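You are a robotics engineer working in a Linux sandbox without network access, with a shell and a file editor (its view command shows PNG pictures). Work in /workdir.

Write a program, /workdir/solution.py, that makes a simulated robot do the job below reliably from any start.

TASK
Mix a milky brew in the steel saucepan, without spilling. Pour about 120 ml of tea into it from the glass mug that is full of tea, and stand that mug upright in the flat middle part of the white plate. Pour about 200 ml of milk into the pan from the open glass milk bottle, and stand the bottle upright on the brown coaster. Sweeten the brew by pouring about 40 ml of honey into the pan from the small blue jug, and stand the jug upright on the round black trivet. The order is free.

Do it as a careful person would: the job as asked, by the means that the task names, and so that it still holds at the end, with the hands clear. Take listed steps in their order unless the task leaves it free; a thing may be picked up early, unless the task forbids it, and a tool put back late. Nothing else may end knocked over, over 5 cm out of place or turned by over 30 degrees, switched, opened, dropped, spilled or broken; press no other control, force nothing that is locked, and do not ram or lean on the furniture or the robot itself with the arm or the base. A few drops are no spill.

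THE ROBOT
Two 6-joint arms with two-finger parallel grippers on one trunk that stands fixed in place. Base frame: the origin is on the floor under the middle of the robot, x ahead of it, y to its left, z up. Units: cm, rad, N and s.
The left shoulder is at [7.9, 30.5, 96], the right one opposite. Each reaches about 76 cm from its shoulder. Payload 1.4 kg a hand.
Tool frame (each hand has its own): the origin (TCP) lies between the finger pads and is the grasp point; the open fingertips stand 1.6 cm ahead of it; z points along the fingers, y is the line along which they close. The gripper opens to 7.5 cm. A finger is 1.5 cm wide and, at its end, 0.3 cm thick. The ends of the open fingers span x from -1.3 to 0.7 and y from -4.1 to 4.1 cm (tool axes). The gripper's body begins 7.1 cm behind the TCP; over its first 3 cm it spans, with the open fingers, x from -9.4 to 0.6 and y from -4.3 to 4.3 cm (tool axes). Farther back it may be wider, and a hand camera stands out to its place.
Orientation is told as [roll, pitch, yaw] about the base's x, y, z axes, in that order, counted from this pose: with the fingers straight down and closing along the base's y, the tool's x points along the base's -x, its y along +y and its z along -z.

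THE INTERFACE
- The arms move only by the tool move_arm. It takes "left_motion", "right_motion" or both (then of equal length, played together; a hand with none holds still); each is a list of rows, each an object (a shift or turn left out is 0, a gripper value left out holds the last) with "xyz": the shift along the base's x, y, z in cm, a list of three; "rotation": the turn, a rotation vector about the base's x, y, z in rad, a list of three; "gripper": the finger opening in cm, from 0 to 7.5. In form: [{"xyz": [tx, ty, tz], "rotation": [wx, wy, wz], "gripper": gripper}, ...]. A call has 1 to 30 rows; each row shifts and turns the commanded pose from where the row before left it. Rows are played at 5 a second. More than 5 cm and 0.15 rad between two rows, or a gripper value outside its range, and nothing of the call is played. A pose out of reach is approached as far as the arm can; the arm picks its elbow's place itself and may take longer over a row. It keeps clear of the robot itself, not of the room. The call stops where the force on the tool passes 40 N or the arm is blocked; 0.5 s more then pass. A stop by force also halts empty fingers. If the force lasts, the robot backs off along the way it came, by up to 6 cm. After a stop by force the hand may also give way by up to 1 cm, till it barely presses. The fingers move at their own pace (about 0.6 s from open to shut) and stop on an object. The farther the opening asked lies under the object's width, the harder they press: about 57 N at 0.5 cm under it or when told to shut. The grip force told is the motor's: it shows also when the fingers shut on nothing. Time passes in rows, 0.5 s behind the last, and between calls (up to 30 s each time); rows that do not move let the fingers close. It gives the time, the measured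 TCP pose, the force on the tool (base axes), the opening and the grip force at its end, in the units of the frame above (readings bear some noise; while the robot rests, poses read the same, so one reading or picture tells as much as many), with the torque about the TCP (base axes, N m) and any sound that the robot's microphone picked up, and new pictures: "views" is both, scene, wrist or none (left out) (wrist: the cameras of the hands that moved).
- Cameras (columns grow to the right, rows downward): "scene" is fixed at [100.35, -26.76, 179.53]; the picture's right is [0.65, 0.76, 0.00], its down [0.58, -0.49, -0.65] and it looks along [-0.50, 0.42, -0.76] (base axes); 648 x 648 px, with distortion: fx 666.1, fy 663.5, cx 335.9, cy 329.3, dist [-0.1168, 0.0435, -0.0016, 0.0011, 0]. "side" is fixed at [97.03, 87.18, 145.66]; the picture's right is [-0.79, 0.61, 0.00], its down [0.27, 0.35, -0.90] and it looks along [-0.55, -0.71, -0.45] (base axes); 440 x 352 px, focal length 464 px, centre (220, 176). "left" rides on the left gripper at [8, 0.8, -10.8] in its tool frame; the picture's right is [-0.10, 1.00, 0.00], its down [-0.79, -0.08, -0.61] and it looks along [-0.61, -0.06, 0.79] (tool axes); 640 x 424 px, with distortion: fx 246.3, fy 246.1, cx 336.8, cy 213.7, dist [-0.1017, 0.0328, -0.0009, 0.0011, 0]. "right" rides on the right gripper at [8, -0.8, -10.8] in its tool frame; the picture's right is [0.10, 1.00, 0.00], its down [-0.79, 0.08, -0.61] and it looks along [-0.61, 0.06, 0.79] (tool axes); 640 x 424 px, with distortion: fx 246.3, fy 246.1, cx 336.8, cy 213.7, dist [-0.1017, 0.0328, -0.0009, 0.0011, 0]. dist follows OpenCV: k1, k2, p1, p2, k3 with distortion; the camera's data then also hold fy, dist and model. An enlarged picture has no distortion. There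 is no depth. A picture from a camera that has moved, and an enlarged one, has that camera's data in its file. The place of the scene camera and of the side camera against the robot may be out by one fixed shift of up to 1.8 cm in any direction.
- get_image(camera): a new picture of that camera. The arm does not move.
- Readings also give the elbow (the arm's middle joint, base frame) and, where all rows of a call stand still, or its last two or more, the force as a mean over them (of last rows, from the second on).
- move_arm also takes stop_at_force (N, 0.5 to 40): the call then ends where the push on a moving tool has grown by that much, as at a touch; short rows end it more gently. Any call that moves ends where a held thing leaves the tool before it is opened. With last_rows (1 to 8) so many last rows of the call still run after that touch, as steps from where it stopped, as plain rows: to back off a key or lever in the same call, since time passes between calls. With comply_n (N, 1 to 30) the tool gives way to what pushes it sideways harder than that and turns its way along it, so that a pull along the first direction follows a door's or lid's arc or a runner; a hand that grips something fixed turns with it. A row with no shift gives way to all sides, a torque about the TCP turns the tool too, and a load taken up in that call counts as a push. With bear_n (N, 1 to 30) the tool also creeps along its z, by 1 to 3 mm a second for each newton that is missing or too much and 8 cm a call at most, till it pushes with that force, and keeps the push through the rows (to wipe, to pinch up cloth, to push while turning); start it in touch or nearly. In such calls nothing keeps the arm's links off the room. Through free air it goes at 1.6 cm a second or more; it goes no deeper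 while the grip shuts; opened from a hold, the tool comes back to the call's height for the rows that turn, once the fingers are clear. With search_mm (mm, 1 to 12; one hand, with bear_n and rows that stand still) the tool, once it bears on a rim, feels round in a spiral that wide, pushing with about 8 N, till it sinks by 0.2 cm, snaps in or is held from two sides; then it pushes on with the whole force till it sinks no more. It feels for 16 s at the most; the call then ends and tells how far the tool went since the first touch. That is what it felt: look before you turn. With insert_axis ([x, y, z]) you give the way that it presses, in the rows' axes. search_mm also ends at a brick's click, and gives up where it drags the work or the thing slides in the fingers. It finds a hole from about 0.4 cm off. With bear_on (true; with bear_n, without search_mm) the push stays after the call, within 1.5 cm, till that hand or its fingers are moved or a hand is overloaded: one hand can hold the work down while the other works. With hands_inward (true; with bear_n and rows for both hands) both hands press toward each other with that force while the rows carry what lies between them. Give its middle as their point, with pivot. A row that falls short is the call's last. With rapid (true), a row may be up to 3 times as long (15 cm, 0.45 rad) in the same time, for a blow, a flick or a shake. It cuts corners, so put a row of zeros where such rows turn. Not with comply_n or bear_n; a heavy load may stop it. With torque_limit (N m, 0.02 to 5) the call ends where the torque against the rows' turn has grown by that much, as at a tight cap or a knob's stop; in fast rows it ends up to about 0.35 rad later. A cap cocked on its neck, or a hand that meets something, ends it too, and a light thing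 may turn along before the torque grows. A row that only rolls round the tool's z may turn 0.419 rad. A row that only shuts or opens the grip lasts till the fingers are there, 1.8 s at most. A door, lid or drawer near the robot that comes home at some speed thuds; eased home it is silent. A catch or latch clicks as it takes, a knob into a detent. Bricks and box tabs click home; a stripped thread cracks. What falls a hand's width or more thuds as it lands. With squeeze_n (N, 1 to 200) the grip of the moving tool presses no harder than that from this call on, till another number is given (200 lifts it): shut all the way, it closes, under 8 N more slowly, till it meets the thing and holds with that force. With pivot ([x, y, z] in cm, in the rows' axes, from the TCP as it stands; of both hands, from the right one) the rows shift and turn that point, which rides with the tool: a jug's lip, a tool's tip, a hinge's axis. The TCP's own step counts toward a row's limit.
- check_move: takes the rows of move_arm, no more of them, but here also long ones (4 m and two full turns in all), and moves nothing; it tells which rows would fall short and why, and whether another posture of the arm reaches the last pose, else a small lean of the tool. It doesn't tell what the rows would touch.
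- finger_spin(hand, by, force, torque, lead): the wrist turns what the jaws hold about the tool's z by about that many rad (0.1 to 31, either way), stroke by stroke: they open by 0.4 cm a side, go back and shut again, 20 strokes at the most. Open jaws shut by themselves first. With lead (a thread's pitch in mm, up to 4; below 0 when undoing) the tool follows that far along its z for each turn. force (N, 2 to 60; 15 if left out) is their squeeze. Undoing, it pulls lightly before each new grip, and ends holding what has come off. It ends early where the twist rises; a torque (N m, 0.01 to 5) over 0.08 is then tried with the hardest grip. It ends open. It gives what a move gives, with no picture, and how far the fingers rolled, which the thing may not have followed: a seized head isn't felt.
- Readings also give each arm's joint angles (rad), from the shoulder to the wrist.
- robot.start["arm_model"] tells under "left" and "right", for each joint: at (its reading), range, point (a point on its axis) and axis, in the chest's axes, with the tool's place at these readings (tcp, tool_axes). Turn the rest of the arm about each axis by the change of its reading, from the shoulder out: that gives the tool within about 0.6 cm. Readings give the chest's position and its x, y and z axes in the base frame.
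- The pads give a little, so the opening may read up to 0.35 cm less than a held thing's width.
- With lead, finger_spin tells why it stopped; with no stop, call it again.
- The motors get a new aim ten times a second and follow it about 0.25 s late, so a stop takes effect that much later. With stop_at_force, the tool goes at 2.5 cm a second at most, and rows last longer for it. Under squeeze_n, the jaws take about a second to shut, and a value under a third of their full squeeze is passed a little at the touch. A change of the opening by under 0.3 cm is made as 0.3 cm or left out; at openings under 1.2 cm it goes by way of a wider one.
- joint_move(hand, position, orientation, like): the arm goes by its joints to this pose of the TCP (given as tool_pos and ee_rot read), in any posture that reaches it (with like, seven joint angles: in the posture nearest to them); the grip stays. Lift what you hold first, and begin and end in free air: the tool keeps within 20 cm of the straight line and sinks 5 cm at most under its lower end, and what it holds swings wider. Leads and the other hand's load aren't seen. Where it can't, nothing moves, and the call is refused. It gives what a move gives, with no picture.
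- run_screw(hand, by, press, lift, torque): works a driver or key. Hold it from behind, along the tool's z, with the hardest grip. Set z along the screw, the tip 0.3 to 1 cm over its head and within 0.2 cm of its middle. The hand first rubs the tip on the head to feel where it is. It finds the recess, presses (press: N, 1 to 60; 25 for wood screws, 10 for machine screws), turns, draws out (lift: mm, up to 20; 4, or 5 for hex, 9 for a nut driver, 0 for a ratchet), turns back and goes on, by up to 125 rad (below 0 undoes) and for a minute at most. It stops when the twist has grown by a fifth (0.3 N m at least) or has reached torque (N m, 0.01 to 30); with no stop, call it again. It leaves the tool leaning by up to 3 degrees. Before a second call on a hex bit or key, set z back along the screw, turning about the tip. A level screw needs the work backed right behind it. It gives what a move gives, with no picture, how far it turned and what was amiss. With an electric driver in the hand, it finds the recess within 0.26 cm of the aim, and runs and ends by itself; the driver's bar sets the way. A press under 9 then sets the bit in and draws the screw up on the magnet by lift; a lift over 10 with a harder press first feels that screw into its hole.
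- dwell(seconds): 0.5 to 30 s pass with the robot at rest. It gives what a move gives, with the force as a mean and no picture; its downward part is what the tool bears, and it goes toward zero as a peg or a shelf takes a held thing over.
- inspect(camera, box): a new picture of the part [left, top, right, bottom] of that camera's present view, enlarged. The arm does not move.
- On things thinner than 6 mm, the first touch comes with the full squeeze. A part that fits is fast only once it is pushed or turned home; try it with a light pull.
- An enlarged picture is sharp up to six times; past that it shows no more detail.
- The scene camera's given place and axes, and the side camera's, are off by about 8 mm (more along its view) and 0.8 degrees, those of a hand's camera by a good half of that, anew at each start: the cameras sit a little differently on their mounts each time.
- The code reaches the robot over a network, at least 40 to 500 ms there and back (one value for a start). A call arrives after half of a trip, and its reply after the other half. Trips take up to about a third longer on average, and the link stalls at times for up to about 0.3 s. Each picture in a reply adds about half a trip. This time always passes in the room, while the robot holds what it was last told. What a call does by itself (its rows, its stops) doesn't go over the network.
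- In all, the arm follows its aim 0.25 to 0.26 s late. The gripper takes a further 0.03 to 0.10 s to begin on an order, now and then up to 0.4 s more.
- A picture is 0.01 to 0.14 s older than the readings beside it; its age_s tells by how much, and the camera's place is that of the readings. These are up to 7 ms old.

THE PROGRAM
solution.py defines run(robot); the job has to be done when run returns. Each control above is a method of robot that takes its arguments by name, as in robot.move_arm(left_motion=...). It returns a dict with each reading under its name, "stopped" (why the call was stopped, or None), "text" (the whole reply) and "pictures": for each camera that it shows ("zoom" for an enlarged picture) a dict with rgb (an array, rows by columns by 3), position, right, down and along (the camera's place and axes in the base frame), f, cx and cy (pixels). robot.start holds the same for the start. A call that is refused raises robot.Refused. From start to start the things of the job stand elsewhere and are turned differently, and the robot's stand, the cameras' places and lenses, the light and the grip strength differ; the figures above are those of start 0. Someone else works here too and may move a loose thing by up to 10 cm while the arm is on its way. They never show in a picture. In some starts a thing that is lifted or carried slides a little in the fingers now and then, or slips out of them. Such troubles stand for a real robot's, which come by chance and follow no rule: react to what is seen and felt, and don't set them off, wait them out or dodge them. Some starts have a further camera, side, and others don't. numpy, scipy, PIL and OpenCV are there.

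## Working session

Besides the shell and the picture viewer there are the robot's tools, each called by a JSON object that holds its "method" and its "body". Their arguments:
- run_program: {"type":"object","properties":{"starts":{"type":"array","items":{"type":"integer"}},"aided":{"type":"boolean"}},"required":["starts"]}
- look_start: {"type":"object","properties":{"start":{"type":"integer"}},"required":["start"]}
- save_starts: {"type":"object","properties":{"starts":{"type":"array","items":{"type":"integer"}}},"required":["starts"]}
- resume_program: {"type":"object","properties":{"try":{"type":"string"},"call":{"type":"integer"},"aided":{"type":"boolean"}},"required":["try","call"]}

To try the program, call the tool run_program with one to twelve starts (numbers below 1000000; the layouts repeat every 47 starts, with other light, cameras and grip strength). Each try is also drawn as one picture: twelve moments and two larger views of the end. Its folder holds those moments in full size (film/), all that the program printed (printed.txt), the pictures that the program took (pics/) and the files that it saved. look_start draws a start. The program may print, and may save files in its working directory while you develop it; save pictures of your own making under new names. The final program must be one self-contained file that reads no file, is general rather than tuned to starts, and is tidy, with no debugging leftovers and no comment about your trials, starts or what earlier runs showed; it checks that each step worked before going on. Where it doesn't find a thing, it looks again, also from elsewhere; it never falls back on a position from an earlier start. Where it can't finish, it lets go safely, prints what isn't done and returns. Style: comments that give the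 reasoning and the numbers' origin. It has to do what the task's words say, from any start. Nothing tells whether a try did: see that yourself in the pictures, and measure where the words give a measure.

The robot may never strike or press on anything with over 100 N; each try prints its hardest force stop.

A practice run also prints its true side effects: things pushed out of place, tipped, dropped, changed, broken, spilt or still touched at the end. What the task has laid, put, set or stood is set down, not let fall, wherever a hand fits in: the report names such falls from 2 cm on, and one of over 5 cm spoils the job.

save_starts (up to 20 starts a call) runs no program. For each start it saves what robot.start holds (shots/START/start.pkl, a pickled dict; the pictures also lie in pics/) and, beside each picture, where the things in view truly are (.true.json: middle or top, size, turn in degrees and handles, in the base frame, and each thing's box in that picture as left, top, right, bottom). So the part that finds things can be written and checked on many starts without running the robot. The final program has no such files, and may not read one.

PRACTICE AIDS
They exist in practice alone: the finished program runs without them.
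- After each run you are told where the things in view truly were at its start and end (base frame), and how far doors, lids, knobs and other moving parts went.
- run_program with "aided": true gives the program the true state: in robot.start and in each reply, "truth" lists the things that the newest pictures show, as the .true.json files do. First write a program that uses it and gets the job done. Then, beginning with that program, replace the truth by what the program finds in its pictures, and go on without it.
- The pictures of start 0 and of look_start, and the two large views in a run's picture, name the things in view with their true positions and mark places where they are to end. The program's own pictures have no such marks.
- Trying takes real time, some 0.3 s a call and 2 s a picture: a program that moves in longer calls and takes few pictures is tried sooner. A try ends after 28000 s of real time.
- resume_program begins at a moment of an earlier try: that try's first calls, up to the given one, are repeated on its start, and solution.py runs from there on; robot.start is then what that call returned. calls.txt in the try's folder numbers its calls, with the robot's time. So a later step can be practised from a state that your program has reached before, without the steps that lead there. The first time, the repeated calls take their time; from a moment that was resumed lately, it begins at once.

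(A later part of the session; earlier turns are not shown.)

```bash
cd /workdir; cat src/c_shapes.py src/d_x.py
```

```text
# ---------------------------------------------------------------- the things' shapes

def circle(z, radius, count):
    return heading((np.arange(count) + 0.5) * 2 * np.pi / count) * radius + z * UP


def in_mm(length):
    return np.clip(10 * length + 0.5, 0, 399).astype(int)


class Shape:
    """A body of revolution about z, with its origin under its foot and its handle or front toward x.

    wall:   (z, radius) up the outside.
    rings:  edges that run round it, as (z, radius, roundness, part). The edge is the outline of a
            torus with that minor radius: its outer one, or its inner one if the value is negative.
            `part` tells whether "all" of it shows or only the "near" or "far" half.
    handle: (radius, z) along the handle's middle; `girth` is its half thickness and half width.
    spout:  how far the rim is drawn out opposite the handle, and over what angle.
    labels: (azimuth, half the angle it spans, bottom, top) of each paper label.
    landmark: the heights between which a glass vessel looks the same however full it is.
    inside: (z, radius) up the cavity.
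    patch:  (z, radius) of circles that lie in its plainly coloured part.
    colour: that part's usual colour and how much it varies, as View.colour tells it.
    """

    def __init__(self, wall, rings, patch, colour, glass=False, flat=False,
                 handle=None, girth=None, spout=None, labels=(), landmark=None, inside=None):
        self.wall, self.rings, self.glass, self.flat = spline(wall, 40), rings, glass, flat
        self.patch, self.colour = np.vstack([circle(z, r, 7) for z, r in patch]), np.array(colour)
        self.handle = None if handle is None else spline(handle, 20)
        self.girth, self.spout, self.labels, self.landmark = girth, spout, labels, landmark
        self.inside = None if inside is None else spline(inside, 60)
        self.height = max([self.wall[-1, 0]] + [z + abs(round_) for z, _, round_, _ in rings])
        self.width = self.wall[:, 1].max()
        self.centre = 0.36 * self.height * UP  # of gravity, about half full
        self.balls = self._surface_balls()
        self._to_body, self._to_handle = self._distance_tables()

    def radius(self, z):
        return np.interp(z, *self.wall.T)

    def _distance_tables(self):
        """Signed distance to the body, and distance to the handle's middle, over (radius, z) in mm."""
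        r, z = np.mgrid[:400, :400] / 10
        solid, off_handle = (r <= self.radius(z)) & (z <= self.height), np.ones(r.shape, bool)
        if self.handle is not None:
            off_handle[tuple((10 * spline(self.handle, 200)).round().astype(int).T)] = False
        return (distance_transform_edt(~solid) - distance_transform_edt(solid)) / 10, distance_transform_edt(off_handle) / 10

    def handle_gap(self, points):
        """Distance of points (in the shape's frame) from the handle."""
        if self.handle is None:
            return np.full(points.shape[:-1], np.inf)
        (thick, wide), (x, y, z) = self.girth, np.moveaxis(points, -1, 0)
        aside = np.maximum(np.abs(y) - (wide - thick), 0)
        return np.sqrt(self._to_handle[in_mm(x), in_mm(z)] ** 2 + np.minimum(x, 0) ** 2 + aside ** 2) - thick

    def body_gap(self, points):
        return self._to_body[in_mm(np.hypot(points[..., 0], points[..., 1])), in_mm(points[..., 2])]

    def _surface_balls(self):
        """Points of the surface, about 2 cm apart, in the form of hand_balls."""
        heights = np.linspace(0, self.height, int(self.height / 2) + 2)
        points = np.vstack([circle(z, self.radius(z), int(3 * self.radius(z))) for z in heights])
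        balls = np.c_[points, np.zeros(len(points))]
        if self.handle is not None:
            balls = np.vstack([balls, [(r, 0, z, self.girth[1]) for r, z in self.handle[1::2]]])
        return balls

    def outline(self, eye, body=True, details=True):
        """Points and tangents of the edges seen from `eye`, all in the shape's frame.
        The details are the edges that tell how it is turned."""
        parts = []
        if body:
            parts += ([] if self.flat else self._sides(eye)) + [self._ring(eye, *ring) for ring in self.rings]
        if details:
            parts += [self._label(eye, *label) for label in self.labels]
        if details and self.handle is not None:
            middle = np.insert(self.handle, 1, 0, axis=1)
            along = unit(np.gradient(middle, axis=0))
            across = unit(np.cross(along, middle - eye))
            half = np.hypot(self.girth[0] * np.hypot(across[:, 0], across[:, 2]), self.girth[1] * across[:, 1])
            parts += [(middle + side * half[:, None] * across, along) for side in (-1, 1)]
        points, tangents = (np.vstack(column) for column in zip(*parts))
        seen = np.ones(len(points), bool)
        if not self.flat:
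            rays = points[:, None] + unit(eye - points)[:, None] * np.arange(0.5, 20, 0.5)[:, None]
            hidden = ((self.body_gap(rays) < -0.25) & (rays[..., 2] > 0)).any(1)
            from_above = (points[:, 2] > self.height - 0.6) & (eye[2] > self.height)
            seen = ~hidden | from_above | (self.glass & (points[:, 2] > self.height - 2.5))
        self.last_groups = np.concatenate([np.full(len(a), i) for i, (a, b) in enumerate(parts)])[seen]  # DEV
        return points[seen], unit(tangents[seen])

    def _sides(self, eye):
        """The two lines along which sight grazes the wall."""
        # As many points as keep them about as far apart in the picture as those of the rings.
        length = np.ptp(self.wall[:, 0]) * np.hypot(*eye[:2]) / np.linalg.norm(eye - self.height / 2 * UP)
        z = np.linspace(*self.wall[[0, -1], 0], int(9 * length / self.width) + 2)
        r, slope = self.radius(z), (self.radius(z + 0.1) - self.radius(z - 0.1)) / 0.2
        cosine = (r + slope * (eye[2] - z)) / np.hypot(*eye[:2])
        z, r, slope, cosine = (column[np.abs(cosine) < 0.97] for column in (z, r, slope, cosine))
        parts = []
        for side in (-1, 1):
            out = heading(azimuth_of(eye) + side * np.arccos(cosine))
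            points = out * r[:, None] + z[:, None] * UP
            plain = (z < self.height - 2.3) | (out[:, 0] > -0.6) | (self.spout is None)
            parts.append((points[plain], np.cross(out - slope[:, None] * UP, points - eye)[plain]))
        return parts

    def _ring(self, eye, z, r, roundness, part):
        points = circle(z, r, int(56 * r / self.width))
        if self.spout and z > self.height / 2:
            points[:, :2] *= 1 + self.spout_bulge(azimuth_of(points))[:, None] / r
        along = np.roll(points, -1, 0) - np.roll(points, 1, 0)
        across = unit(np.cross(along, eye - points)) * np.sign(eye[2] - z)
        near = points[:, :2] @ eye[:2] > r * r
        shown = {"all": near | True, "near": near, "far": ~near}[part]
        return (points + roundness * across)[shown], along[shown]

    def _label(self, eye, middle, half, bottom, top):
        angles = middle + np.linspace(-half, half, 17)
        edge = np.vstack([grid(angles, [bottom, top], [0]), grid(angles[[0, -1]], np.linspace(bottom, top, 7), [1])])
        out = heading(edge[:, 0])
        points = out * self.radius(edge[:, 1:2]) + edge[:, 1:2] * UP
        near = (out * unit(eye - points)).sum(1) > 0.2
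        return points[near], np.where(edge[:, 2:], UP, np.cross(UP, out))[near]

    def labelled(self, azimuths, heights, margin):
        """Whether those places of the wall lie under a label, or within `margin` cm of one."""
        covered = np.zeros(np.broadcast_shapes(np.shape(azimuths), np.shape(heights)), bool)
        for middle, half, _, top in self.labels:
            covered |= (np.abs(wrap(azimuths - middle)) < half + margin / self.width) & (heights < top + margin)
        return covered

    def volume(self, level):
        """What the cavity holds up to that level, ml."""
        z, r = self.inside.T
        return np.interp(level, z, cumulative_trapezoid(np.pi * r ** 2, z, initial=0))

    def retained(self, tilts):
        """What stays in it at those tilts: in each slice, the part of the circle that lies below
        the highest point that the liquid has to pass on its way out."""
        (z, r), tilts = self.inside.T, np.asarray(tilts)[..., None]
        floor = z * np.cos(tilts) - r * np.sin(tilts)
        weir = np.maximum.accumulate(floor[..., ::-1], -1)[..., ::-1]
        edge = np.clip((z * np.cos(tilts) - weir) / (r * np.sin(tilts)), -1, 1)
        return np.trapezoid(r ** 2 * (np.arccos(edge) - edge * np.sqrt(1 - edge ** 2)), z)

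    def lip(self, azimuth):
        """The point of the rim that way."""
        z, r = self.inside[-1]
        return heading(azimuth) * (r + self.spout_bulge(azimuth)) + z * UP

    def spout_bulge(self, azimuth):
        out, angle = self.spout or (0, 1)
        return out * np.exp(-(wrap(azimuth - np.pi) / angle) ** 2)


SHAPES = {
    "mug": Shape(
        wall=[(0.3, 3.2), (3, 3.18), (5, 3.22), (8, 3.42), (10, 3.68), (11.9, 4.0)],
        rings=[(11.95, 3.86, 0.14, "all"), (0.3, 2.9, 0.3, "near"), (0.6, 3.05, 0.0, "near")], glass=True, landmark=(-0.8, 1.4),
        patch=[(2, 1.8), (4, 1.8), (6, 1.8)], colour=[(-0.65, 0.07, -0.02), (0.25, 0.14, 0.05)],
        handle=[(3.9, 9.4), (5.4, 9.45), (6.0, 9.0), (5.8, 7.3), (4.95, 5.5), (3.5, 4.7)], girth=(0.4, 0.6),
        inside=[(0.6, 2.9), (3, 2.92), (5, 2.96), (8, 3.16), (10, 3.42), (12.1, 3.75)]),
    "bottle": Shape(
        wall=[(0.8, 3.6), (8, 3.6), (10.1, 3.38), (13.2, 2.62), (16.3, 1.88), (18.6, 1.85)],
        rings=[(18.6, 1.65, 0.2, "all"), (17.1, 1.9, 0.12, "near"), (0.7, 2.9, 0.7, "near")],
        glass=True, labels=[(0.0, 75 * DEG, 1.2, 7.8), (np.pi, 65 * DEG, 1.5, 6.75)], landmark=(5.6, 8.4),
        patch=[(9.0, 1.2), (9.7, 2.0)], colour=[(0.42, -0.15, 0.04), (0.2, 0.09, 0.04)],
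        inside=[(0.6, 3.0), (1.2, 3.35), (8, 3.35), (10.1, 3.13), (13.2, 2.37), (16.3, 1.6), (18.8, 1.5)]),
    "jug": Shape(
        wall=[(0.4, 2.8), (1.5, 3.3), (3.4, 3.75), (5.5, 3.42), (7.75, 2.98), (9.7, 3.08)],
        rings=[(9.8, 2.92, 0.17, "all"), (0.4, 2.35, 0.4, "near")], spout=(0.85, 0.42),
        patch=[(1.5, 2.2), (3, 2.8), (5, 2.2)], colour=[(-0.55, -0.62, -0.08), (0.45, 0.17, 0.06)],
        handle=[(3.3, 8.25), (4.6, 8.7), (6.2, 8.1), (7.08, 6.4), (6.5, 4.5), (5.2, 3.1), (4, 2.6)], girth=(0.43, 0.62),
        inside=[(0.5, 2.5), (1.5, 2.97), (3.4, 3.42), (5.5, 3.1), (7.75, 2.66), (10, 2.78)]),
    "pan": Shape(
        wall=[(1.0, 8.2), (2, 8.5), (4, 8.65), (8.2, 8.8)], rings=[(8.6, 9.33, 0.07, "all"), (8.3, 9.0, -0.3, "all")],
        patch=[(8, 4), (8, 7)], colour=[(-0.25, -0.16, 0.02), (0.5, 0.09, 0.04)],
        handle=[(9.3, 7.5), (13.3, 8.7), (16, 9.6), (20, 10.6), (27, 11.5)], girth=(0.85, 1.2)),
    "plate": Shape(
        wall=[(0, 6), (1.7, 10)], rings=[(1.75, 9.85, 0.15, "all")], flat=True,
        patch=[(1.2, 6), (1.5, 8.5)], colour=[(0.29, -0.08, -0.01), (0.14, 0.07, 0.04)]),
    "coaster": Shape(
        wall=[(0, 5), (0.6, 5)], rings=[(0.5, 4.9, 0.1, "far"), (0.1, 4.9, 0.1, "near")], flat=True,
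        patch=[(0.6, 2.5), (0.6, 4)], colour=[(-0.06, 0.33, 0.07), (0.25, 0.09, 0.04)]),
    "trivet": Shape(
        wall=[(0, 8.5), (1.8, 8.5)], rings=[(1.4, 8.1, 0.4, "all")], flat=True,
        patch=[(1.7, 5), (1.7, 6.5), (1.7, 7.7)], colour=[(-0.42, -0.12, -0.01), (0.22, 0.08, 0.04)]),
}


class Grip(NamedTuple):
    """A way to grip a vessel across its axis."""
    height: float
    short: float    # how far the grasp point stays short of the axis
    pitches: tuple  # of the fingers below the level, degrees
    handles: tuple  # angles from the fingers' direction round to the vessel's handle, degrees
    ways: tuple     # (back, up) from where the open hand may come, and to where it may leave
    pours: tuple = ()  # angles from the fingers' direction round to the lip; empty if it can't pour
    width: float = 6.5  # of what lies between the pads


class Job(NamedTuple):
    liquid: str
    millilitres: float
    mat: str
    seat: float      # height at which the vessel stands on its mat
    leeway: float    # how far from the mat's middle it may be put
    empty: float     # the vessel's own weight, N
    density: float   # N per ml
    usual: float     # about how much it holds at first, ml
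    steepest: float  # the largest tilt that the pour may need, degrees
    throw: float     # how far the stream may have arced beyond the lip when it passes the pan's rim
    grips: tuple

    def weight(self, volume=None):
        return self.empty + self.density * (self.usual if volume is None else volume)


# Mug and bottle pour to the side of the fingers: the wrist rolls, which costs no reach, and the
# weight bears on the pads instead of twisting between them.
SIDEWAYS = (90, -90, 72, -72, 58, -58)
JOBS = {
    # The jug's handle is in the way of such a grip. It is taken from above with its spout toward the
    # hand's camera, which then looks into it, and pours by raising the fingers. So steep a hand
    # doesn't reach far, so the jug is taken anew by a flat grip on its neck for the trivet.
    "jug": Job("honey", 40, "trivet", 1.8, 4.5, 2.2, 0.0139, 112, 92, 0.5, (
        Grip(8.9, 0.6, (80, 74), (0, 12, -12), ((1.0, 5.5), (7.0, 2.0)), (180,), 6.1),
        Grip(8.5, 0.0, (70, 55), (0, 30, -30, 180, 150, -150), ((2.5, 6.0),)),
        Grip(8.4, 0.5, (10, 18, 26), (0, 25, -25, 180, 160, -160), ((9.0, 3.0), (7.0, 6.0), (3.0, 7.0))))),
    # The mug's rim is wider than the hand opens, so the hand passes under it, with the handle between
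    # the fingers or away from them. It stops short of the axis, or the handle would meet the palm.
    "mug": Job("tea", 120, "plate", 0.8, 0.0, 2.2, 0.0098, 205, 80, 2.5, (
        Grip(6.0, 0.5, (26, 30), (180, 170, -170, 160, -160, 0, 20, -20, 40, -40), ((8.5, 2.0), (7.5, 0.5)), SIDEWAYS),)),
    # The bottle is gripped on its shoulder, as its body is within 0.3 cm of the hand's opening.
    "bottle": Job("milk", 200, "coaster", 0.6, 0.0, 3.8, 0.0101, 355, 94, 2.5, (
        Grip(10.8, 0.3, (22, 26, 30), tuple(range(-170, 181, 10)), ((9.0, 3.0), (7.5, 1.0)), SIDEWAYS),)),
}




# ---------------------------------------------------------------- gauging

def wall_points(view, shape, pose, angles, heights, inset):
    """Places of the wall, `inset` cm inside it, at `angles` from the side that faces the camera.
    Gives them in the base frame, and their azimuths in the vessel's own."""
    azimuths = azimuth_of((view.eye - pose.p) @ pose.R) + angles
    return pose.carry(heading(azimuths) * (shape.radius(heights) - inset)[..., None] + heights[..., None] * UP), azimuths


def slid_down(before, now, shape, hold):
    """How far a glass vessel has slid down between two views (tool frame) of the hand's camera.
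    Clear glass takes on whatever is behind it, so only its thick foot or its label is compared."""
    heights = np.arange(*shape.landmark, 0.05)[:, None]
    points = wall_points(before, shape, hold, span(45 * DEG, 3 * DEG), heights, 0.1)[0]
    slides_ = np.arange(-0.3, 1.8, 0.05)
    first = np.diff(sample(before.tone(1), before.project(points)), axis=0)
    pixels = now.project(points - slides_[:, None, None, None] * hold.R[:, 2])
    later = np.diff(sample(now.tone(1), pixels), axis=1) * now.frames(pixels)[:, 1:, :, None]
    first, later = (np.linalg.norm(slope, axis=-1).mean(-1) for slope in (first, later))
    scores = unit(later - later.mean(-1, keepdims=True)) @ unit(first - first.mean())
    best = (scores - 0.15 * np.abs(slides_)).argmax()
    slid_down.dev = scores[best], scores[6]  # DEV
    return float(slides_[best]) if scores[best] > max(0.5, scores[np.abs(slides_).argmin()] + 0.05) else 0.0


def amber_area(view, pose):
    """How much (square cm) of the jug's spout shows honey: a band, under 1 cm high, that is
    redder than both the jug's dark inside above it and its blue wall below."""
    step = 0.05
    points = grid(np.arange(-4.9, -2.0, step), span(1.4, step), [SHAPES["jug"].height - 0.1])
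    above, here, below = (view.colour(pose.carry(points + [x, 0, 0]), 0.75)[:, 1] for x in (0.8, 0, -0.8))
    return float(np.clip((here - np.maximum(above, below) - 0.25) / 0.2, 0, 1).sum() * step ** 2)
```

```bash
cd /workdir; cat src/d_vision.py
```

```text
# ---------------------------------------------------------------- pictures

class View:
    """A picture with its camera. `mend` corrects the camera's given pose."""

    def __init__(self, picture, mend=None):
        axes = np.array([picture["right"], picture["down"], picture["along"]], float).T
        self.camera = Pose(np.array(picture["position"], float), axes)
        if mend is not None:
            self.camera = mend @ self.camera
        self.eye = self.camera.p
        self.rgb = picture["rgb"]
        self.focal = np.array([picture["f"], picture.get("fy", picture["f"])])
        self.centre = np.array([picture["cx"], picture["cy"]]) - 0.5
        self.dist = picture.get("dist")
        self.size = np.array(self.rgb.shape[1::-1])
        self.screens = np.zeros((0, 4))  # balls (x, y, z, radius) that may hide things
        self.white = np.zeros(3)         # the tone that colours are counted from
        self._tones, self._edges = {}, {}

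    def within(self, frame):
        """The same picture with its camera and screens told in another frame."""
        view = copy.copy(self)
        view.camera, view.screens = frame.inverse() @ self.camera, placed(self.screens, frame.inverse())
        view.eye = view.camera.p
        return view

    def box_round(self, points):
        """The box, of the picture's own proportions and inside it, that holds the points."""
        pixels = self.project(points)
        low, high = np.maximum(pixels.min(0), 0), np.minimum(pixels.max(0), self.size)
        half = self.size * np.clip(((high - low) / self.size).max(), 1 / 6, 1) / 2  # sharp up to six times
        middle = np.clip((low + high) / 2, half, self.size - half)
        return [int(v) for v in np.r_[middle - half, middle + half]]

    def project(self, points):
        d = (points - self.eye) @ self.camera.R
        xy = d[..., :2] / np.maximum(d[..., 2:], 1e-3)
        if self.dist is not None:
            k1, k2, p1, p2 = self.dist[:4]
            x, y = xy[..., 0], xy[..., 1]
            r2 = np.minimum(x * x + y * y, 4)
            gain = 1 + k1 * r2 + k2 * r2 * r2
            xy = np.stack([x * gain + 2 * p1 * x * y + p2 * (r2 + 2 * x * x),
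                           y * gain + p1 * (r2 + 2 * y * y) + 2 * p2 * x * y], -1)
        return xy * self.focal + self.centre

    def scale(self, point):
        """Pixels to the cm at that point."""
        return self.focal[0] / max((point - self.eye) @ self.camera.R[:, 2], 1)

    def frames(self, pixels):
        return ((pixels > 2) & (pixels < self.size - 3)).all(-1)

    def sees(self, points):
        return self.frames(self.project(points)) & (sight_gap(self.eye, points, self.screens) > 0)

    def tone(self, blur):
        """The smoothed picture in log units, where shade and colour cast are mere offsets."""
        blur = round(blur * 4) / 4
        if blur not in self._tones:
            self._tones[blur] = cv2.GaussianBlur(np.log(self.rgb.astype(np.float32) + 15), (0, 0), blur)
        return self._tones[blur]

    def colour(self, points, blur=1.0):
        """Brightness, redness (against blue) and greenness at the points, counted from `white`."""
        tone = sample(self.tone(blur), self.project(points)) - self.white
        return tone @ np.array([[1 / 3, 1, -0.5], [1 / 3, 0, 1], [1 / 3, -1, -0.5]])

    def edges(self, blur):
        """Per pixel (cos, sin) of twice the edge normal's angle, times the edge's distinctness.
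        Summed along an outline, edges that follow it add up and clutter cancels."""
        blur = round(blur * 2) / 2
        if blur not in self._edges:
            fine = max(0.75, blur / 2)
            gy, gx = (fine * slope for slope in np.gradient(self.tone(fine), axis=(0, 1)))
            xx, yy, xy = (gx * gx).sum(-1), (gy * gy).sum(-1), (gx * gy).sum(-1)
            field = np.dstack([xx - yy, 2 * xy]) / (xx + yy + FAINT ** 2)[..., None]
            self._edges[blur] = cv2.GaussianBlur(field, (0, 0), max(0.5, 0.7 * blur))
        return self._edges[blur]

    def normals(self, points, tangents):
        """The pixels of an outline, and its normals there."""
        pixels = self.project(points)
        along = unit(self.project(points + 0.02 * tangents) - pixels)
        return pixels, along[..., ::-1] * [1, -1]

    def edge_profile(self, pixels, normals, offsets, blur):
        """How distinct (0 to 1) an edge is at each offset along each normal."""
        step = offsets[1] - offsets[0]
        across = np.r_[offsets[0] - step, offsets, offsets[-1] + step][:, None] * normals[:, None, None]
        along = np.array([-2, 0, 2])[:, None, None] * blur * (normals[:, ::-1] * [-1, 1])[:, None, None]
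        grid = pixels[:, None, None] + along + across
        tone = sample(self.tone(blur), grid).mean(1)
        slope = np.linalg.norm(tone[:, 2:] - tone[:, :-2], axis=-1) / (2 * step) * blur
        return slope ** 2 / (slope ** 2 + FAINT ** 2) * self.frames(grid[:, 1, 1:-1])


FAINT = 0.045  # slope of the tone (per blur width) that counts as half an edge; grain stays below it


def sample(image, pixels):
    flat = pixels.reshape(-1, 2).astype(np.float32)
    padded = np.resize(flat, (len(flat) // 1024 + 1, 1024, 2))
    values = cv2.remap(image, padded, None, cv2.INTER_LINEAR, borderMode=cv2.BORDER_REPLICATE)
    return values.reshape(-1, image.shape[2])[:len(flat)].reshape(pixels.shape[:-1] + image.shape[2:])


def sight_gap(eye, points, balls):
    """By how much the lines of sight to the points miss the balls (..., n, 4)."""
    rays, to_balls = points - eye, balls[..., :3] - eye
    length = np.linalg.norm(rays, axis=-1, keepdims=True)
    along = (rays / length) @ np.swapaxes(to_balls, -1, -2)
    nearest = np.clip(along, 0, length)
    miss = np.sqrt(np.maximum((to_balls ** 2).sum(-1)[..., None, :] - 2 * along * nearest + nearest ** 2, 0))
    return (miss - balls[..., None, :, 3]).min(-1, initial=99.0)


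def seen_outline(view, shape, pose, **parts):
    """The shape's outline as the view would show it, in the base frame."""
    points, tangents = shape.outline((view.eye - pose.p) @ pose.R, **parts)
    return pose.carry(points), tangents @ pose.R.T


def match(view, points, tangents, shifts, slack):
    """How well the outline follows edges at each shift, allowing it to be `slack` cm off."""
    _, normals = view.normals(points, tangents)
    double = np.c_[normals[:, 0] ** 2 - normals[:, 1] ** 2, 2 * normals[:, 0] * normals[:, 1]]
    pixels = view.project(points + shifts[:, None])
    field = sample(view.edges(np.clip(slack * view.scale(points.mean(0)), 1, 10)), pixels)
    return ((field * double).sum(-1) * view.frames(pixels)).mean(-1)


def fit(view, shape, pose, spread, reach):
    """Draws the shape's outline onto the picture's edges, from at most `reach` cm off.
    `spread` is how far the pose may be wrong (three shifts, three turns).
    Gives the pose and the share of its visible outline that lies on edges."""
    middle = np.array([0, 0, shape.height / 2])
    stiffness, moved = 1 / (np.array(spread, float) + 1e-5) ** 2, np.zeros(6)
    scale = view.scale(pose.carry(middle)[0])
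    for width in np.geomspace(reach * scale / 2, min(reach * scale / 2, max(0.05 * scale, 1.25)), 7):
        points, tangents = seen_outline(view, shape, pose)
        seen = view.sees(points)
        if seen.sum() < max(10, 0.2 * len(seen)):
            return pose, 0.0
        points, centre = points[seen], pose.carry(middle)[0]
        pixels, normals = view.normals(points, tangents[seen])
        slopes = np.stack([((view.project(points + 0.01 * e) - pixels) * normals).sum(1) / 0.01 for e in np.eye(3)], -1)
        slopes = np.hstack([slopes, np.cross(points - centre, slopes)])
        blur = float(np.clip(width / 3, 0.75, 3))
        offsets = np.arange(-3 * width, 3 * width + 1e-6, max(0.6 * blur, width / 8))
        profile, step = view.edge_profile(pixels, normals, offsets, blur), np.zeros(6)
        # Each point is drawn to the mean of the edges near it, the harder the more distinct they are.
        for narrowing in np.linspace(1, 0.58, 8):
            window = np.exp(-0.5 * ((offsets - (slopes @ step)[:, None]) / (width * narrowing)) ** 2)
            mass = (profile * window).sum(1)
            aims = (profile * window) @ offsets / (mass + 1e-9)
            weights = mass / (mass + 0.15 * window.sum(1) + 1e-9) / (2 * width ** 2)
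            step = np.linalg.solve(slopes.T @ (weights[:, None] * slopes) + np.diag(stiffness),
                                   slopes.T @ (weights * aims) - stiffness * moved)
        moved += step
        R = turn(step[3:]) @ pose.R
        pose = Pose(centre + step[:3] - R @ middle, R)
    return pose, float(np.mean([np.interp(at, offsets, row) for at, row in zip(slopes @ step, profile)]))


def peaks(shifts, scores, count, apart):
    """Indices of the best scores, no two of them closer than `apart`."""
    scores, found = scores.copy(), []
    while len(found) < count and np.isfinite(scores.max()):
        found.append(scores.argmax())
        scores[np.linalg.norm(shifts - shifts[found[-1]], axis=1) < apart] = -np.inf
    return found


def likeness(view, shape, points):
    """How well (0 to 1) the colour at each point suits the shape."""
    usual, spread = shape.colour
    off = (((view.colour(points, 1.5) - usual) / spread) ** 2).sum(-1)
    return view.frames(view.project(points)) / (1 + (off / 4) ** 2)


def judge(view, shape, pose):
    """How sure it is that the thing is there: outline (up to 1) and colour (up to 0.4)."""
    points, tangents = seen_outline(view, shape, pose, details=not shape.glass)
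    patch = pose.carry(shape.patch)
    seen, plain = view.sees(points), view.sees(patch)
    if seen.mean() < 0.25:
        return 0.0
    edges = match(view, points[seen], tangents[seen], np.zeros((1, 3)), 0.06)[0]
    return float(edges + 0.4 * (likeness(view, shape, patch[plain]).mean() if plain.any() else 0.5))


def shown(view, shape, pose):
    """The share of the thing's outline that nothing hides."""
    return view.sees(seen_outline(view, shape, pose)[0]).mean()


def label_scores(view, shape, pose, turns):
    """How well the blue of the labels is where it should be with the bottle turned by each of `turns`.
    The front label is blue but for its print; the back one is white with a blue border."""
    angles = np.arange(0, 2 * np.pi, 2 * DEG)
    points = pose.carry(heading(angles) * shape.width + np.array([3.5, 4.5, 5.5])[:, None, None] * UP)
    seen = view.sees(points) & ((heading(angles) @ pose.R.T * unit(view.eye - points)).sum(-1) > 0.25)
    blue = (np.clip((-0.55 - view.colour(points)[..., 1]) / 0.15, -1, 1) * seen).mean(0)
    expected = np.interp(np.abs(wrap(angles - turns[:, None])) / DEG,
                         [30, 40, 72, 78, 112, 118, 122, 128], [0.2, 1, 1, -1, -1, 1, 1, -1])
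    return expected @ blue / 75


def turn_scores(view, shape, pose, turns):
    """How well the handle lies on edges with the thing turned by each of `turns` about its axis."""
    if shape.labels:
        return label_scores(view, shape, pose, turns)
    scores = np.zeros(len(turns))
    core = np.array([(0, 0, z, shape.radius(z)) for z in np.arange(2, shape.height - 1)])
    for i, angle in enumerate(turns):
        turned = pose @ upright(np.zeros(3), angle)
        points, tangents = seen_outline(view, shape, turned, body=False)
        seen = view.sees(points)
        if shape.glass:  # before the glass itself, its streaks would pass for a handle
            seen &= sight_gap(view.eye, view.eye + 2 * (points - view.eye), placed(core, pose)) > 0.1
        if seen.any():
            scores[i] = match(view, points[seen], tangents[seen], np.zeros((1, 3)), 0.15)[0] * seen.sum() / 40
        if not shape.glass:
            scores[i] += 0.4 * likeness(view, shape, turned.carry(np.insert(shape.handle[5:15], 1, 0, axis=1))).mean()
    return scores


def all_round(shape):
    """Turns about the axis that move the thing's outermost point by 0.3 cm each."""
    return np.arange(0, 2 * np.pi, 0.3 / np.hypot(*shape.balls[:, :2].T).max())


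def faced(view, shape, pose):
    """The pose turned about its axis so that its details are where the picture has them."""
    if shape.flat:
        return pose
    turns = all_round(shape)
    return pose @ upright(np.zeros(3), turns[turn_scores(view, shape, pose, turns).argmax()])


def candidates(view, shape, tiles, shifts, slack, count, others=None):
    """The likeliest poses of the thing, best first. Each of the poses `tiles` is tried at all
    `shifts`, which must be small enough to leave the outline much the same.
    Places that one of the things `others` takes up are left out."""
    places, scores, axes = [], [], []
    for tile in tiles:
        patch = tile.carry(shape.patch)
        # Some of the patch may be hidden, so its better half counts.
        colours = np.sort(likeness(view, shape, patch + shifts[:, None]))[:, len(patch) // 2:].mean(-1)
        likely = colours >= 0.4 * colours.max() + 1e-3
        for name, pose in (others or {}).items():
            likely &= np.linalg.norm((tile.p + shifts - pose.p)[:, :2], axis=1) > SHAPES[name].width + shape.width - 3
        if likely.any():
            points, tangents = seen_outline(view, shape, tile, details=False)
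            seen = view.sees(points) | (len(tiles) > 1)
            if seen.any():
                scores.append(match(view, points[seen], tangents[seen], shifts[likely], slack) + 0.3 * colours[likely])
                places.append(tile.p + shifts[likely])
                axes += [tile.R] * likely.sum()
    if not places:
        return []
    places, scores = np.vstack(places), np.concatenate(scores)
    return [Pose(places[i], axes[i]) for i in peaks(places, scores, count, 4 * slack)]


def locate(view, shape, guess, across, tilt=0.07, others=None, roam=0.0, turned=False):
    """Finds the thing near a guess that is up to `across` cm and about `tilt` rad off. It may also
    have been moved `roam` cm over the worktop, or `turned`. Gives its pose and judge's verdict."""
    sight = middle_of(shape, guess) - view.eye
    distance, along = np.linalg.norm(sight), unit(sight)
    side = unit(np.cross(along, view.camera.R[:, 1]))
    across = max(across, 3.0 * (roam > 0))
    step = max(0.15, across / 10)
    shifts = grid(span(across, step), span(across, step), span(min(across, 0.1 * distance), 0.05 * distance))
    shifts = shifts @ np.array([side, np.cross(along, side), along])
    tiles = [guess.shifted(by) for by in grid(span(roam, 5), span(roam, 5), [0]) if np.hypot(*by[:2]) < roam + 3]
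    best = guess, 0.0
    for pose in candidates(view, shape, tiles, shifts, 0.8 * step, 3 + 2 * (roam > 0), others):
        pose = faced(view, shape, pose) if turned else pose
        pose, _ = fit(view, shape, pose, [min(across, 1.0)] * 3 + [tilt, tilt, 0.15], 0.15 + 1.2 * step + 3 * tilt)
        best = max(best, (pose, judge(view, shape, pose)), key=lambda pair: pair[1])
    return best


def follow(view, shape, guess, shifts, spread):
    """Finds the thing at one of small `shifts` from where it was; the least shift wins a tie."""
    points, tangents = seen_outline(view, shape, guess)
    seen = view.sees(points)
    if not seen.any():
        return guess, 0.0
    scores = match(view, points[seen], tangents[seen], shifts, 0.08) - 0.04 * np.linalg.norm(shifts, axis=1)
    pose, _ = fit(view, shape, guess.shifted(shifts[scores.argmax()]), spread, 0.2 + 4 * max(spread[3:5]))
    return pose, judge(view, shape, pose)


def middle_of(shape, pose):
    return pose.p + pose.R[..., 2] * shape.height / 2


def stood(view, shape, pose, height):
    """The seen pose made upright and slid along the line of sight to the height it stands at."""
    sight = middle_of(shape, pose) - view.eye
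    middle = view.eye + sight * (height + shape.height / 2 - view.eye[2]) / sight[2]
    return upright(np.r_[middle[:2], height], azimuth_of(pose.R[:, 0]))


def resect(view, seen, things):
    """Where a hand's camera truly is among the things, from the directions in which it saw them.
    Gives the turn that mends its axes, and the shift from its given place to that among the things."""
    bearings = unit(np.array([middle_of(SHAPES[name], pose) - view.eye for name, pose in seen.items()]))
    places = np.array([middle_of(SHAPES[name], things[name]) - view.eye for name in seen])

    def misfit(x):  # in units of what each may be off: bearings 0.4 deg, the hand 4 deg, the map 3 cm, height 0.5 cm
        off = (bearings @ turn(x[:3]).T - unit(places - x[3:])) / 0.007
        return np.r_[off.ravel(), x[:3] / 0.07, x[3:] / [3.0, 3.0, 0.5]]

    x = least_squares(misfit, np.zeros(6), loss="cauchy", f_scale=1.5, x_scale=[0.02] * 3 + [1] * 3).x
    return turn(x[:3]), x[3:]


def worktop_tone(view):
    """The median tone of the worktop, which is mostly bare."""
    points = grid(np.arange(42, 80, 2.0), np.arange(-40, 50, 2.0), [COUNTER])
    return np.median(sample(view.tone(1), view.project(points[view.sees(points)])), 0)


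class Fingers:
    """The outline of the open fingers as their hand's camera sees it (tool frame)."""
    height = 0.0
    LOWER_EDGE = spline([(0.7, 3.98, 1.22), (0.7, 4.19, -0.08), (0.7, 4.55, -1.78), (0.7, 5.31, -3.58), (0.7, 6.0, -5.28)], 22)
    UPPER_EDGE = spline([(-0.68, 3.75, 1.22), (-1.83, 3.75, -0.08), (-2.79, 3.75, -1.38), (-3.57, 3.75, -2.58)], 14)

    def outline(self, eye):
        edges = [edge * [1, side, 1] for edge in (self.LOWER_EDGE, self.UPPER_EDGE) for side in (-1, 1)]
        return np.vstack(edges), unit(np.vstack([np.gradient(edge, axis=0) for edge in edges]))


def mount_error(view, tool):
    """The correction (tool frame) that makes the hand's camera see the fingers where they are."""
    shifts = grid(*[span(1.5, 0.1)] * 3)
    scores = match(view, *seen_outline(view, Fingers(), tool), shifts, 0.08) - 0.02 * (shifts ** 2).sum(1)
    seen, share = fit(view, Fingers(), tool.shifted(shifts[scores.argmax()]), [0.4] * 3 + [0.005] * 3, 0.15)
    return seen.inverse() @ tool, share
```

```bash
cd /workdir; cat src/e_plan.py
```

```text
# ---------------------------------------------------------------- planning

AMPLE = 3.0   # clearances are followed up to this, cm
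ENOUGH = 2.2  # more than this makes a plan no better: the map is good to 0.7 cm, the hand to 0.5
AZIMUTHS = np.arange(-170, 181, 10) * DEG


def things_gap(things, points, radii):
    """Least distance of each set of balls (..., n, 3) from the things."""
    gaps, radii = np.full(points.shape[:-1], AMPLE), np.broadcast_to(radii, points.shape[:-1])
    for name, pose in things.items():
        shape, own = SHAPES[name], placed(SHAPES[name].balls, pose)
        margin = AMPLE + radii.max(initial=0) + 1.5
        near = points[..., 2] < own[:, 2].max() + margin
        for axis in (0, 1):
            near &= (points[..., axis] > own[:, axis].min() - margin) & (points[..., axis] < own[:, axis].max() + margin)
        local = (points[near] - pose.p) @ pose.R
        gaps[near] = np.minimum(gaps[near], np.minimum(shape.body_gap(local), shape.handle_gap(local)) - radii[near])
    return gaps.min(-1)


def without(things, *names):
    return {name: pose for name, pose in things.items() if name not in names}


class Mover:
    """One hand, with or without a vessel in it; `hold` is the vessel's pose in the tool frame."""

    def __init__(self, hand, vessel=None, hold=None, opening=OPEN):
        self.hand, self.vessel, self.hold = hand, vessel, hold
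        self.balls = hand_balls(hand, opening)
        self.load = None if vessel is None else SHAPES[vessel].balls

    def clearance(self, tools, things, resting_on=None):
        """For each way (the last axis of the stack `tools`): its least room to the arm's limits,
        the worktop and the things. If the way ends with the load standing, `resting_on` lists what
        it may touch besides the worktop, and it may come ever nearer to its neighbours."""
        tools = tools.full()
        room, arm = posture(self.hand, tools)
        room = np.minimum(room.min(-1), AMPLE)
        live = room > 0
        tools, arm = tools.at(live), arm[live]
        points = tools.carry(self.balls[:, :3])
        gaps = [things_gap(things, arm, ARM_BALL), things_gap(things, points, self.balls[:, 3]),
                1.5 * (points[..., 2] - self.balls[:, 3] - COUNTER).min(-1)]
        if self.vessel:
            points = (tools @ self.hold).carry(self.load[:, :3])
            gap = things_gap(without(things, *resting_on or ()), points, self.load[:, 3])
            if resting_on is None:
                gaps += [gap, points[..., 2].min(-1) - COUNTER]
            else:
                gaps.append(gap + np.linspace(0, 1.5, gap.shape[-1]))
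        room = np.array(room)
        room[live] = np.minimum(room[live], np.minimum.reduce(gaps).min(-1))
        return room

    def overload(self, tools):
        """The cost of postures in which the load bends the hand down far. From about 15 degrees
        on, friction included, the robot takes itself for blocked and lets the hand sink."""
        give = sag(self.hand, tools, self.hold.carry(SHAPES[self.vessel].centre[None])[0])
        bent = JOBS[self.vessel].weight() * np.hypot(give[..., 1:4].sum(-1), give[..., 4])
        return 0.5 * np.maximum(bent / DEG - 11.5, 0)

    def tool_for(self, vessel_pose):
        return vessel_pose @ self.hold.inverse()

    def route(self, start, end, things):
        """The way from `start` to `end` that keeps clear best: direct, or lifted and drawn in."""
        ends = min(self.clearance(chain(start, end), things), 2.5)
        best, best_room = None, -np.inf
        for rise, draw in [(0, 0), (4, 0), (8, 0), (8, 6), (13, 0), (13, 6), (13, 14), (19, 6), (19, 14), (25, 14)]:
            level = min(start.p[2], end.p[2]) + rise
            stops = [start]
            for pose in (start, end):
                inward = unit((shoulder(self.hand) - pose.p) * [1, 1, 0])
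                inward *= np.clip(np.linalg.norm(pose.p - shoulder(self.hand)) - 50, 0, draw)
                stops.append(pose.shifted(max(level - pose.p[2], 0) * UP + inward))
            stops = stops + [end] if rise else [start, end]
            legs = [sweep(self.hand, a, b, 8 + int(np.linalg.norm(b.p - a.p) / 2)) for a, b in zip(stops, stops[1:])]
            room = self.clearance(chain(*legs), things)
            if room > best_room:
                best, best_room = legs, room
            if room > ends - 0.2:
                break
        return best, best_room


def slides(tools, offsets, count=4):
    """Straight ways that end at `tools` and begin `offsets` (back, up) from them. With a third
    number, the fingers begin raised by so many degrees, and are as they should be 2/3 along."""
    tools, (back, up, raised) = tools.full(), (*offsets, 0)[:3]
    shares, azimuth = np.linspace(1, 0, count), azimuth_of(tools.R[..., None, :, 2])
    return Pose(tools.p[..., None, :] + (up * UP - back * heading(azimuth)) * shares[:, None],
                turn(heading(azimuth - np.pi / 2), raised * DEG * np.maximum(1.5 * shares - 0.5, 0)) @ tools.R[..., None, :, :])


def strain(hand, tools):
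    """How far the fingers point away from the arm's own direction (rad); ties go to the least."""
    return np.abs(wrap(azimuth_of(tools.R[..., 2]) - azimuth_of(tools.p - shoulder(hand))))


class Grasp(NamedTuple):
    hand: str
    vessel: str
    grip: Grip
    hold: Pose  # the vessel's pose in the tool frame

    def mover(self):
        return Mover(self.hand, self.vessel, self.hold, self.grip.width)

    def snugness(self):
        """Clearance between the vessel's handle and the hand, on the way in and when shut."""
        tool, gaps = self.hold.inverse(), []
        for mover, way in [(Mover(self.hand), slides(tool, self.grip.ways[0], 8)), (self.mover(), tool)]:
            gaps.append((SHAPES[self.vessel].handle_gap(way.carry(mover.balls[:, :3])) - mover.balls[:, 3]).min())
        return min(gaps)


def all_grasps(vessel):
    grasps = []
    for hand, grip in itertools.product(SIDE, JOBS[vessel].grips):
        for pitch, handle in itertools.product(grip.pitches, grip.handles):
            tool = Pose(np.array([-grip.short, 0, grip.height]), tool_axes(0, pitch * DEG))
            grasps.append(Grasp(hand, vessel, grip, tool.inverse() @ upright(np.zeros(3), handle * DEG)))
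    return [grasp for grasp in grasps if grasp.snugness() > 0.3]


LIFTS = ((0.0, 4.0), (4.0, 3.5), (0.0, 4.0, 12), (2.0, 3.5, 12))  # (back, up, raised) to where a vessel is lifted, and from where it is set down


class Stand(NamedTuple):
    """Taking a vessel from a place, or putting it there."""
    worth: float  # mainly the least clearance, cm
    pose: Pose
    lift: tuple
    way: tuple


def rate_stands(grasp, poses, things, resting_on=()):
    """The worth of the grasp at each of the vessel's poses, with the best lift and way there."""
    mover, rest = grasp.mover(), without(things, grasp.vessel)
    tools = mover.tool_for(poses)
    lifts = np.minimum([mover.clearance(slides(tools, lift), rest, resting_on) for lift in LIFTS], ENOUGH)
    ways = np.minimum([Mover(grasp.hand).clearance(slides(tools, way), rest) for way in grasp.grip.ways], ENOUGH)
    worth = np.minimum(lifts.max(0), ways.max(0)) - 0.2 * strain(grasp.hand, tools) - mover.overload(tools)
    return worth, lifts.argmax(0), ways.argmax(0)


def best_stand(grasp, poses, things, resting_on=(), cost=0.0):
    poses = chain(poses)
    worth, lift, way = rate_stands(grasp, poses, things, resting_on)
    i = (worth - cost).argmax()
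    return Stand(float((worth - cost)[i]), poses.at(i), LIFTS[lift[i]], grasp.grip.ways[way[i]])


def all_ways_round(places):
    """A vessel at each of the places, turned every way."""
    return chain(upright(places[:, None], AZIMUTHS))


def plan_on_mat(grasp, things):
    """The best way to stand the vessel on its mat."""
    job = JOBS[grasp.vessel]
    middle = things[job.mat].p + job.seat * UP
    offsets = np.vstack([np.zeros((1, 3))] + [circle(0, job.leeway * k, 8) for k in (0.6, 1) if job.leeway])
    poses = all_ways_round(middle + offsets)
    return best_stand(grasp, poses, things, [job.mat], 0.04 * np.linalg.norm(poses.p - middle, axis=1) ** 2)


class Pour(NamedTuple):
    """Tilting a vessel over the pan."""
    worth: float
    lip: np.ndarray    # the point of its rim that the liquid leaves by, in its own frame
    toward: float      # azimuth of the stream
    tilts: np.ndarray
    places: np.ndarray  # of the lip at those tilts

    def vessel_at(self, tilt):
        toward, index = np.asarray(self.toward), np.interp(tilt, self.tilts, np.arange(len(self.tilts)))
        R = turn(np.cross(UP, heading(toward)), tilt) @ turn(UP, toward - azimuth_of(self.lip))
        shares = np.maximum(1 - np.abs(np.asarray(index)[..., None] - np.arange(len(self.tilts))), 0)
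        return Pose(shares @ self.places - R @ self.lip, R)


DRY = 39 * DEG  # up to this tilt nothing runs out of any of the vessels
LANDING = 5.2   # the stream stays this near the pan's middle; the pan's inside radius is 8.7 cm


def lip_heights(shape, lip, tilts):
    """The lowest heights of the lip at which the vessel stays 2.2 cm above the pan's rim."""
    pan, toward = SHAPES["pan"], unit(lip * [1, 1, 0])
    points = (shape.balls[:, :3] - lip) @ np.swapaxes(turn(np.cross(UP, toward), tilts), -1, -2)
    over_pan = np.hypot(points[..., 0], points[..., 1]) < pan.width + 5
    return pan.height + 2.2 + np.where(over_pan, -points[..., 2], 0.5).max(-1).clip(0.5)


def stream_gap(grasp, lip, tilts):
    """How far the middle of the falling stream stays from the hand."""
    pour = Pour(0, lip, 0.0, tilts, np.zeros((len(tilts), 3)))
    mover = grasp.mover()
    balls = placed(mover.balls, mover.tool_for(pour.vessel_at(tilts)))
    stream = grid([0], [0], -np.arange(10))
    return (np.linalg.norm(balls[..., None, :3] - stream, axis=-1) - balls[..., 3:]).min()


def plan_pour(grasp, things):
    """The best way to tilt the vessel over the pan. A weak flow clings to the wall and drips from
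    the foot, so the lip goes past the pan's middle, as far as the stream's arc allows."""
    shape, job, mover = SHAPES[grasp.vessel], JOBS[grasp.vessel], grasp.mover()
    pan, rest, toward = things["pan"].p, without(things, grasp.vessel), AZIMUTHS[:, None]
    inward = unit((shoulder(grasp.hand) - pan) * [1, 1, 0])
    # A steep hand can't hold the jug upright over the pan: it comes there tilted a little already.
    starts = [(0, 0)] + ([(15, 0), (15, 8), (15, 16)] if shape.spout else [])  # first tilt, and how far drawn in
    best = Pour(-np.inf, *[None] * 4)
    for side, (first, drawn) in itertools.product(grasp.grip.pours, starts):
        lip = shape.lip(np.pi if shape.spout else azimuth_of(grasp.hold.R[2]) + side * DEG)
        tilts = np.r_[np.linspace(first * DEG, DRY, 4)[:-1], np.linspace(DRY, job.steepest * DEG, 6)]
        # The farther a grip's own lip is from its first choice, the more the weight twists the grip.
        cost = 0.008 * abs(abs(side) - abs(grasp.grip.pours[0])) + 0.01 * (first + drawn)
        cost += 0.6 * max(2.5 - stream_gap(grasp, lip, tilts[-3:]), 0)
        for nearer, higher in itertools.product((0, 2, 3.5), (0, 2.5, 6)):
            if ENOUGH - cost - 0.12 * nearer - 0.1 * higher < best.worth:
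                continue
            ahead = nearer * heading(toward) @ inward
            past = min(np.sqrt(LANDING ** 2 - nearer ** 2) - job.throw, 2.5) - np.maximum(ahead, 0)
            places = pan + (lip_heights(shape, lip, tilts) + higher)[:, None] * UP + past[..., None] * heading(toward)
            places = places + (nearer + drawn * np.interp(tilts, tilts[[0, 3]], [1, 0]))[:, None] * inward
            tools = mover.tool_for(Pour(0, lip, toward, tilts, places).vessel_at(tilts))
            worth = np.minimum(mover.clearance(tools, rest), ENOUGH) - 0.2 * strain(grasp.hand, tools).mean(-1)
            worth -= cost + 0.12 * nearer + 0.1 * higher + mover.overload(tools).max(-1)
            i = worth.argmax()
            if worth[i] > best.worth:
                best = Pour(float(worth[i]), lip, AZIMUTHS[i], tilts, places[i])
    return best


class Errand(NamedTuple):
    """What to do with one grasp: pour or not, and where to put the vessel (None: on its mat)."""
    worth: float
    grasp: Grasp
    pours: bool
    rest_at: Pose = None


REGRASP = 0.5  # what another grasp costs, in cm of clearance


def plan_errand(vessel, things, to_pour, spots, bonus=lambda grasp: 0.0):
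    """The first errand of the best chain of up to three that gets the vessel poured and on its mat.
    Between them it may rest at `spots`. A chain is worth as much as its tightest step."""
    grasps, mat = all_grasps(vessel), [JOBS[vessel].mat]
    takes = np.array([best_stand(grasp, things[vessel], things, mat).worth + bonus(grasp) for grasp in grasps])
    if SHAPES[vessel].handle is None:  # then all grasps of one hand and pitch are alike once it is lifted
        count = len(JOBS[vessel].grips[0].handles)
        keep = takes.reshape(-1, count).argmax(1) + np.arange(0, len(takes), count)
        grasps, takes = [grasps[i] for i in keep], takes[keep]
    ends = np.array([plan_on_mat(grasp, things).worth for grasp in grasps])
    pours = np.array([plan_pour(grasp, things).worth if to_pour else np.inf for grasp in grasps])
    direct = np.minimum.reduce([takes, pours, ends]) + 0.02 * takes
    best = Errand(direct.max(), grasps[direct.argmax()], to_pour)
    if best.worth > ENOUGH - 2 * REGRASP:
        return best

    rests = all_ways_round(spots)
    stands = np.array([rate_stands(grasp, rests, things)[0] for grasp in grasps])
    stands -= 0.005 * np.linalg.norm(rests.p - things[vessel].p, axis=1)

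    def onward(limits):
        """For each rest, the worth of going on from there by a grasp that is worth `limits` after."""
        return np.minimum(stands, limits[:, None]).max(0)

    finish = onward(ends)
    again = np.minimum(stands, finish).max(1)  # for each grasp: to another rest, and from there to the mat
    chains = [(to_pour, 1, finish), (to_pour, 2, onward(again))]
    if to_pour:
        chains += [(False, 1, onward(np.minimum(pours, ends))), (False, 2, onward(np.minimum(pours, again)))]
    for pouring, regrasps, later in chains:
        firsts = (np.minimum(takes, pours) if pouring else takes)[:, None]
        worth = np.minimum(np.minimum(firsts, stands), later) + 0.02 * (firsts + stands + later) / 3 - REGRASP * regrasps
        i, j = np.unravel_index(worth.argmax(), worth.shape)
        if worth[i, j] > best.worth:
            best = Errand(worth[i, j], grasps[i], pouring, rests.at(j))
    return best
```

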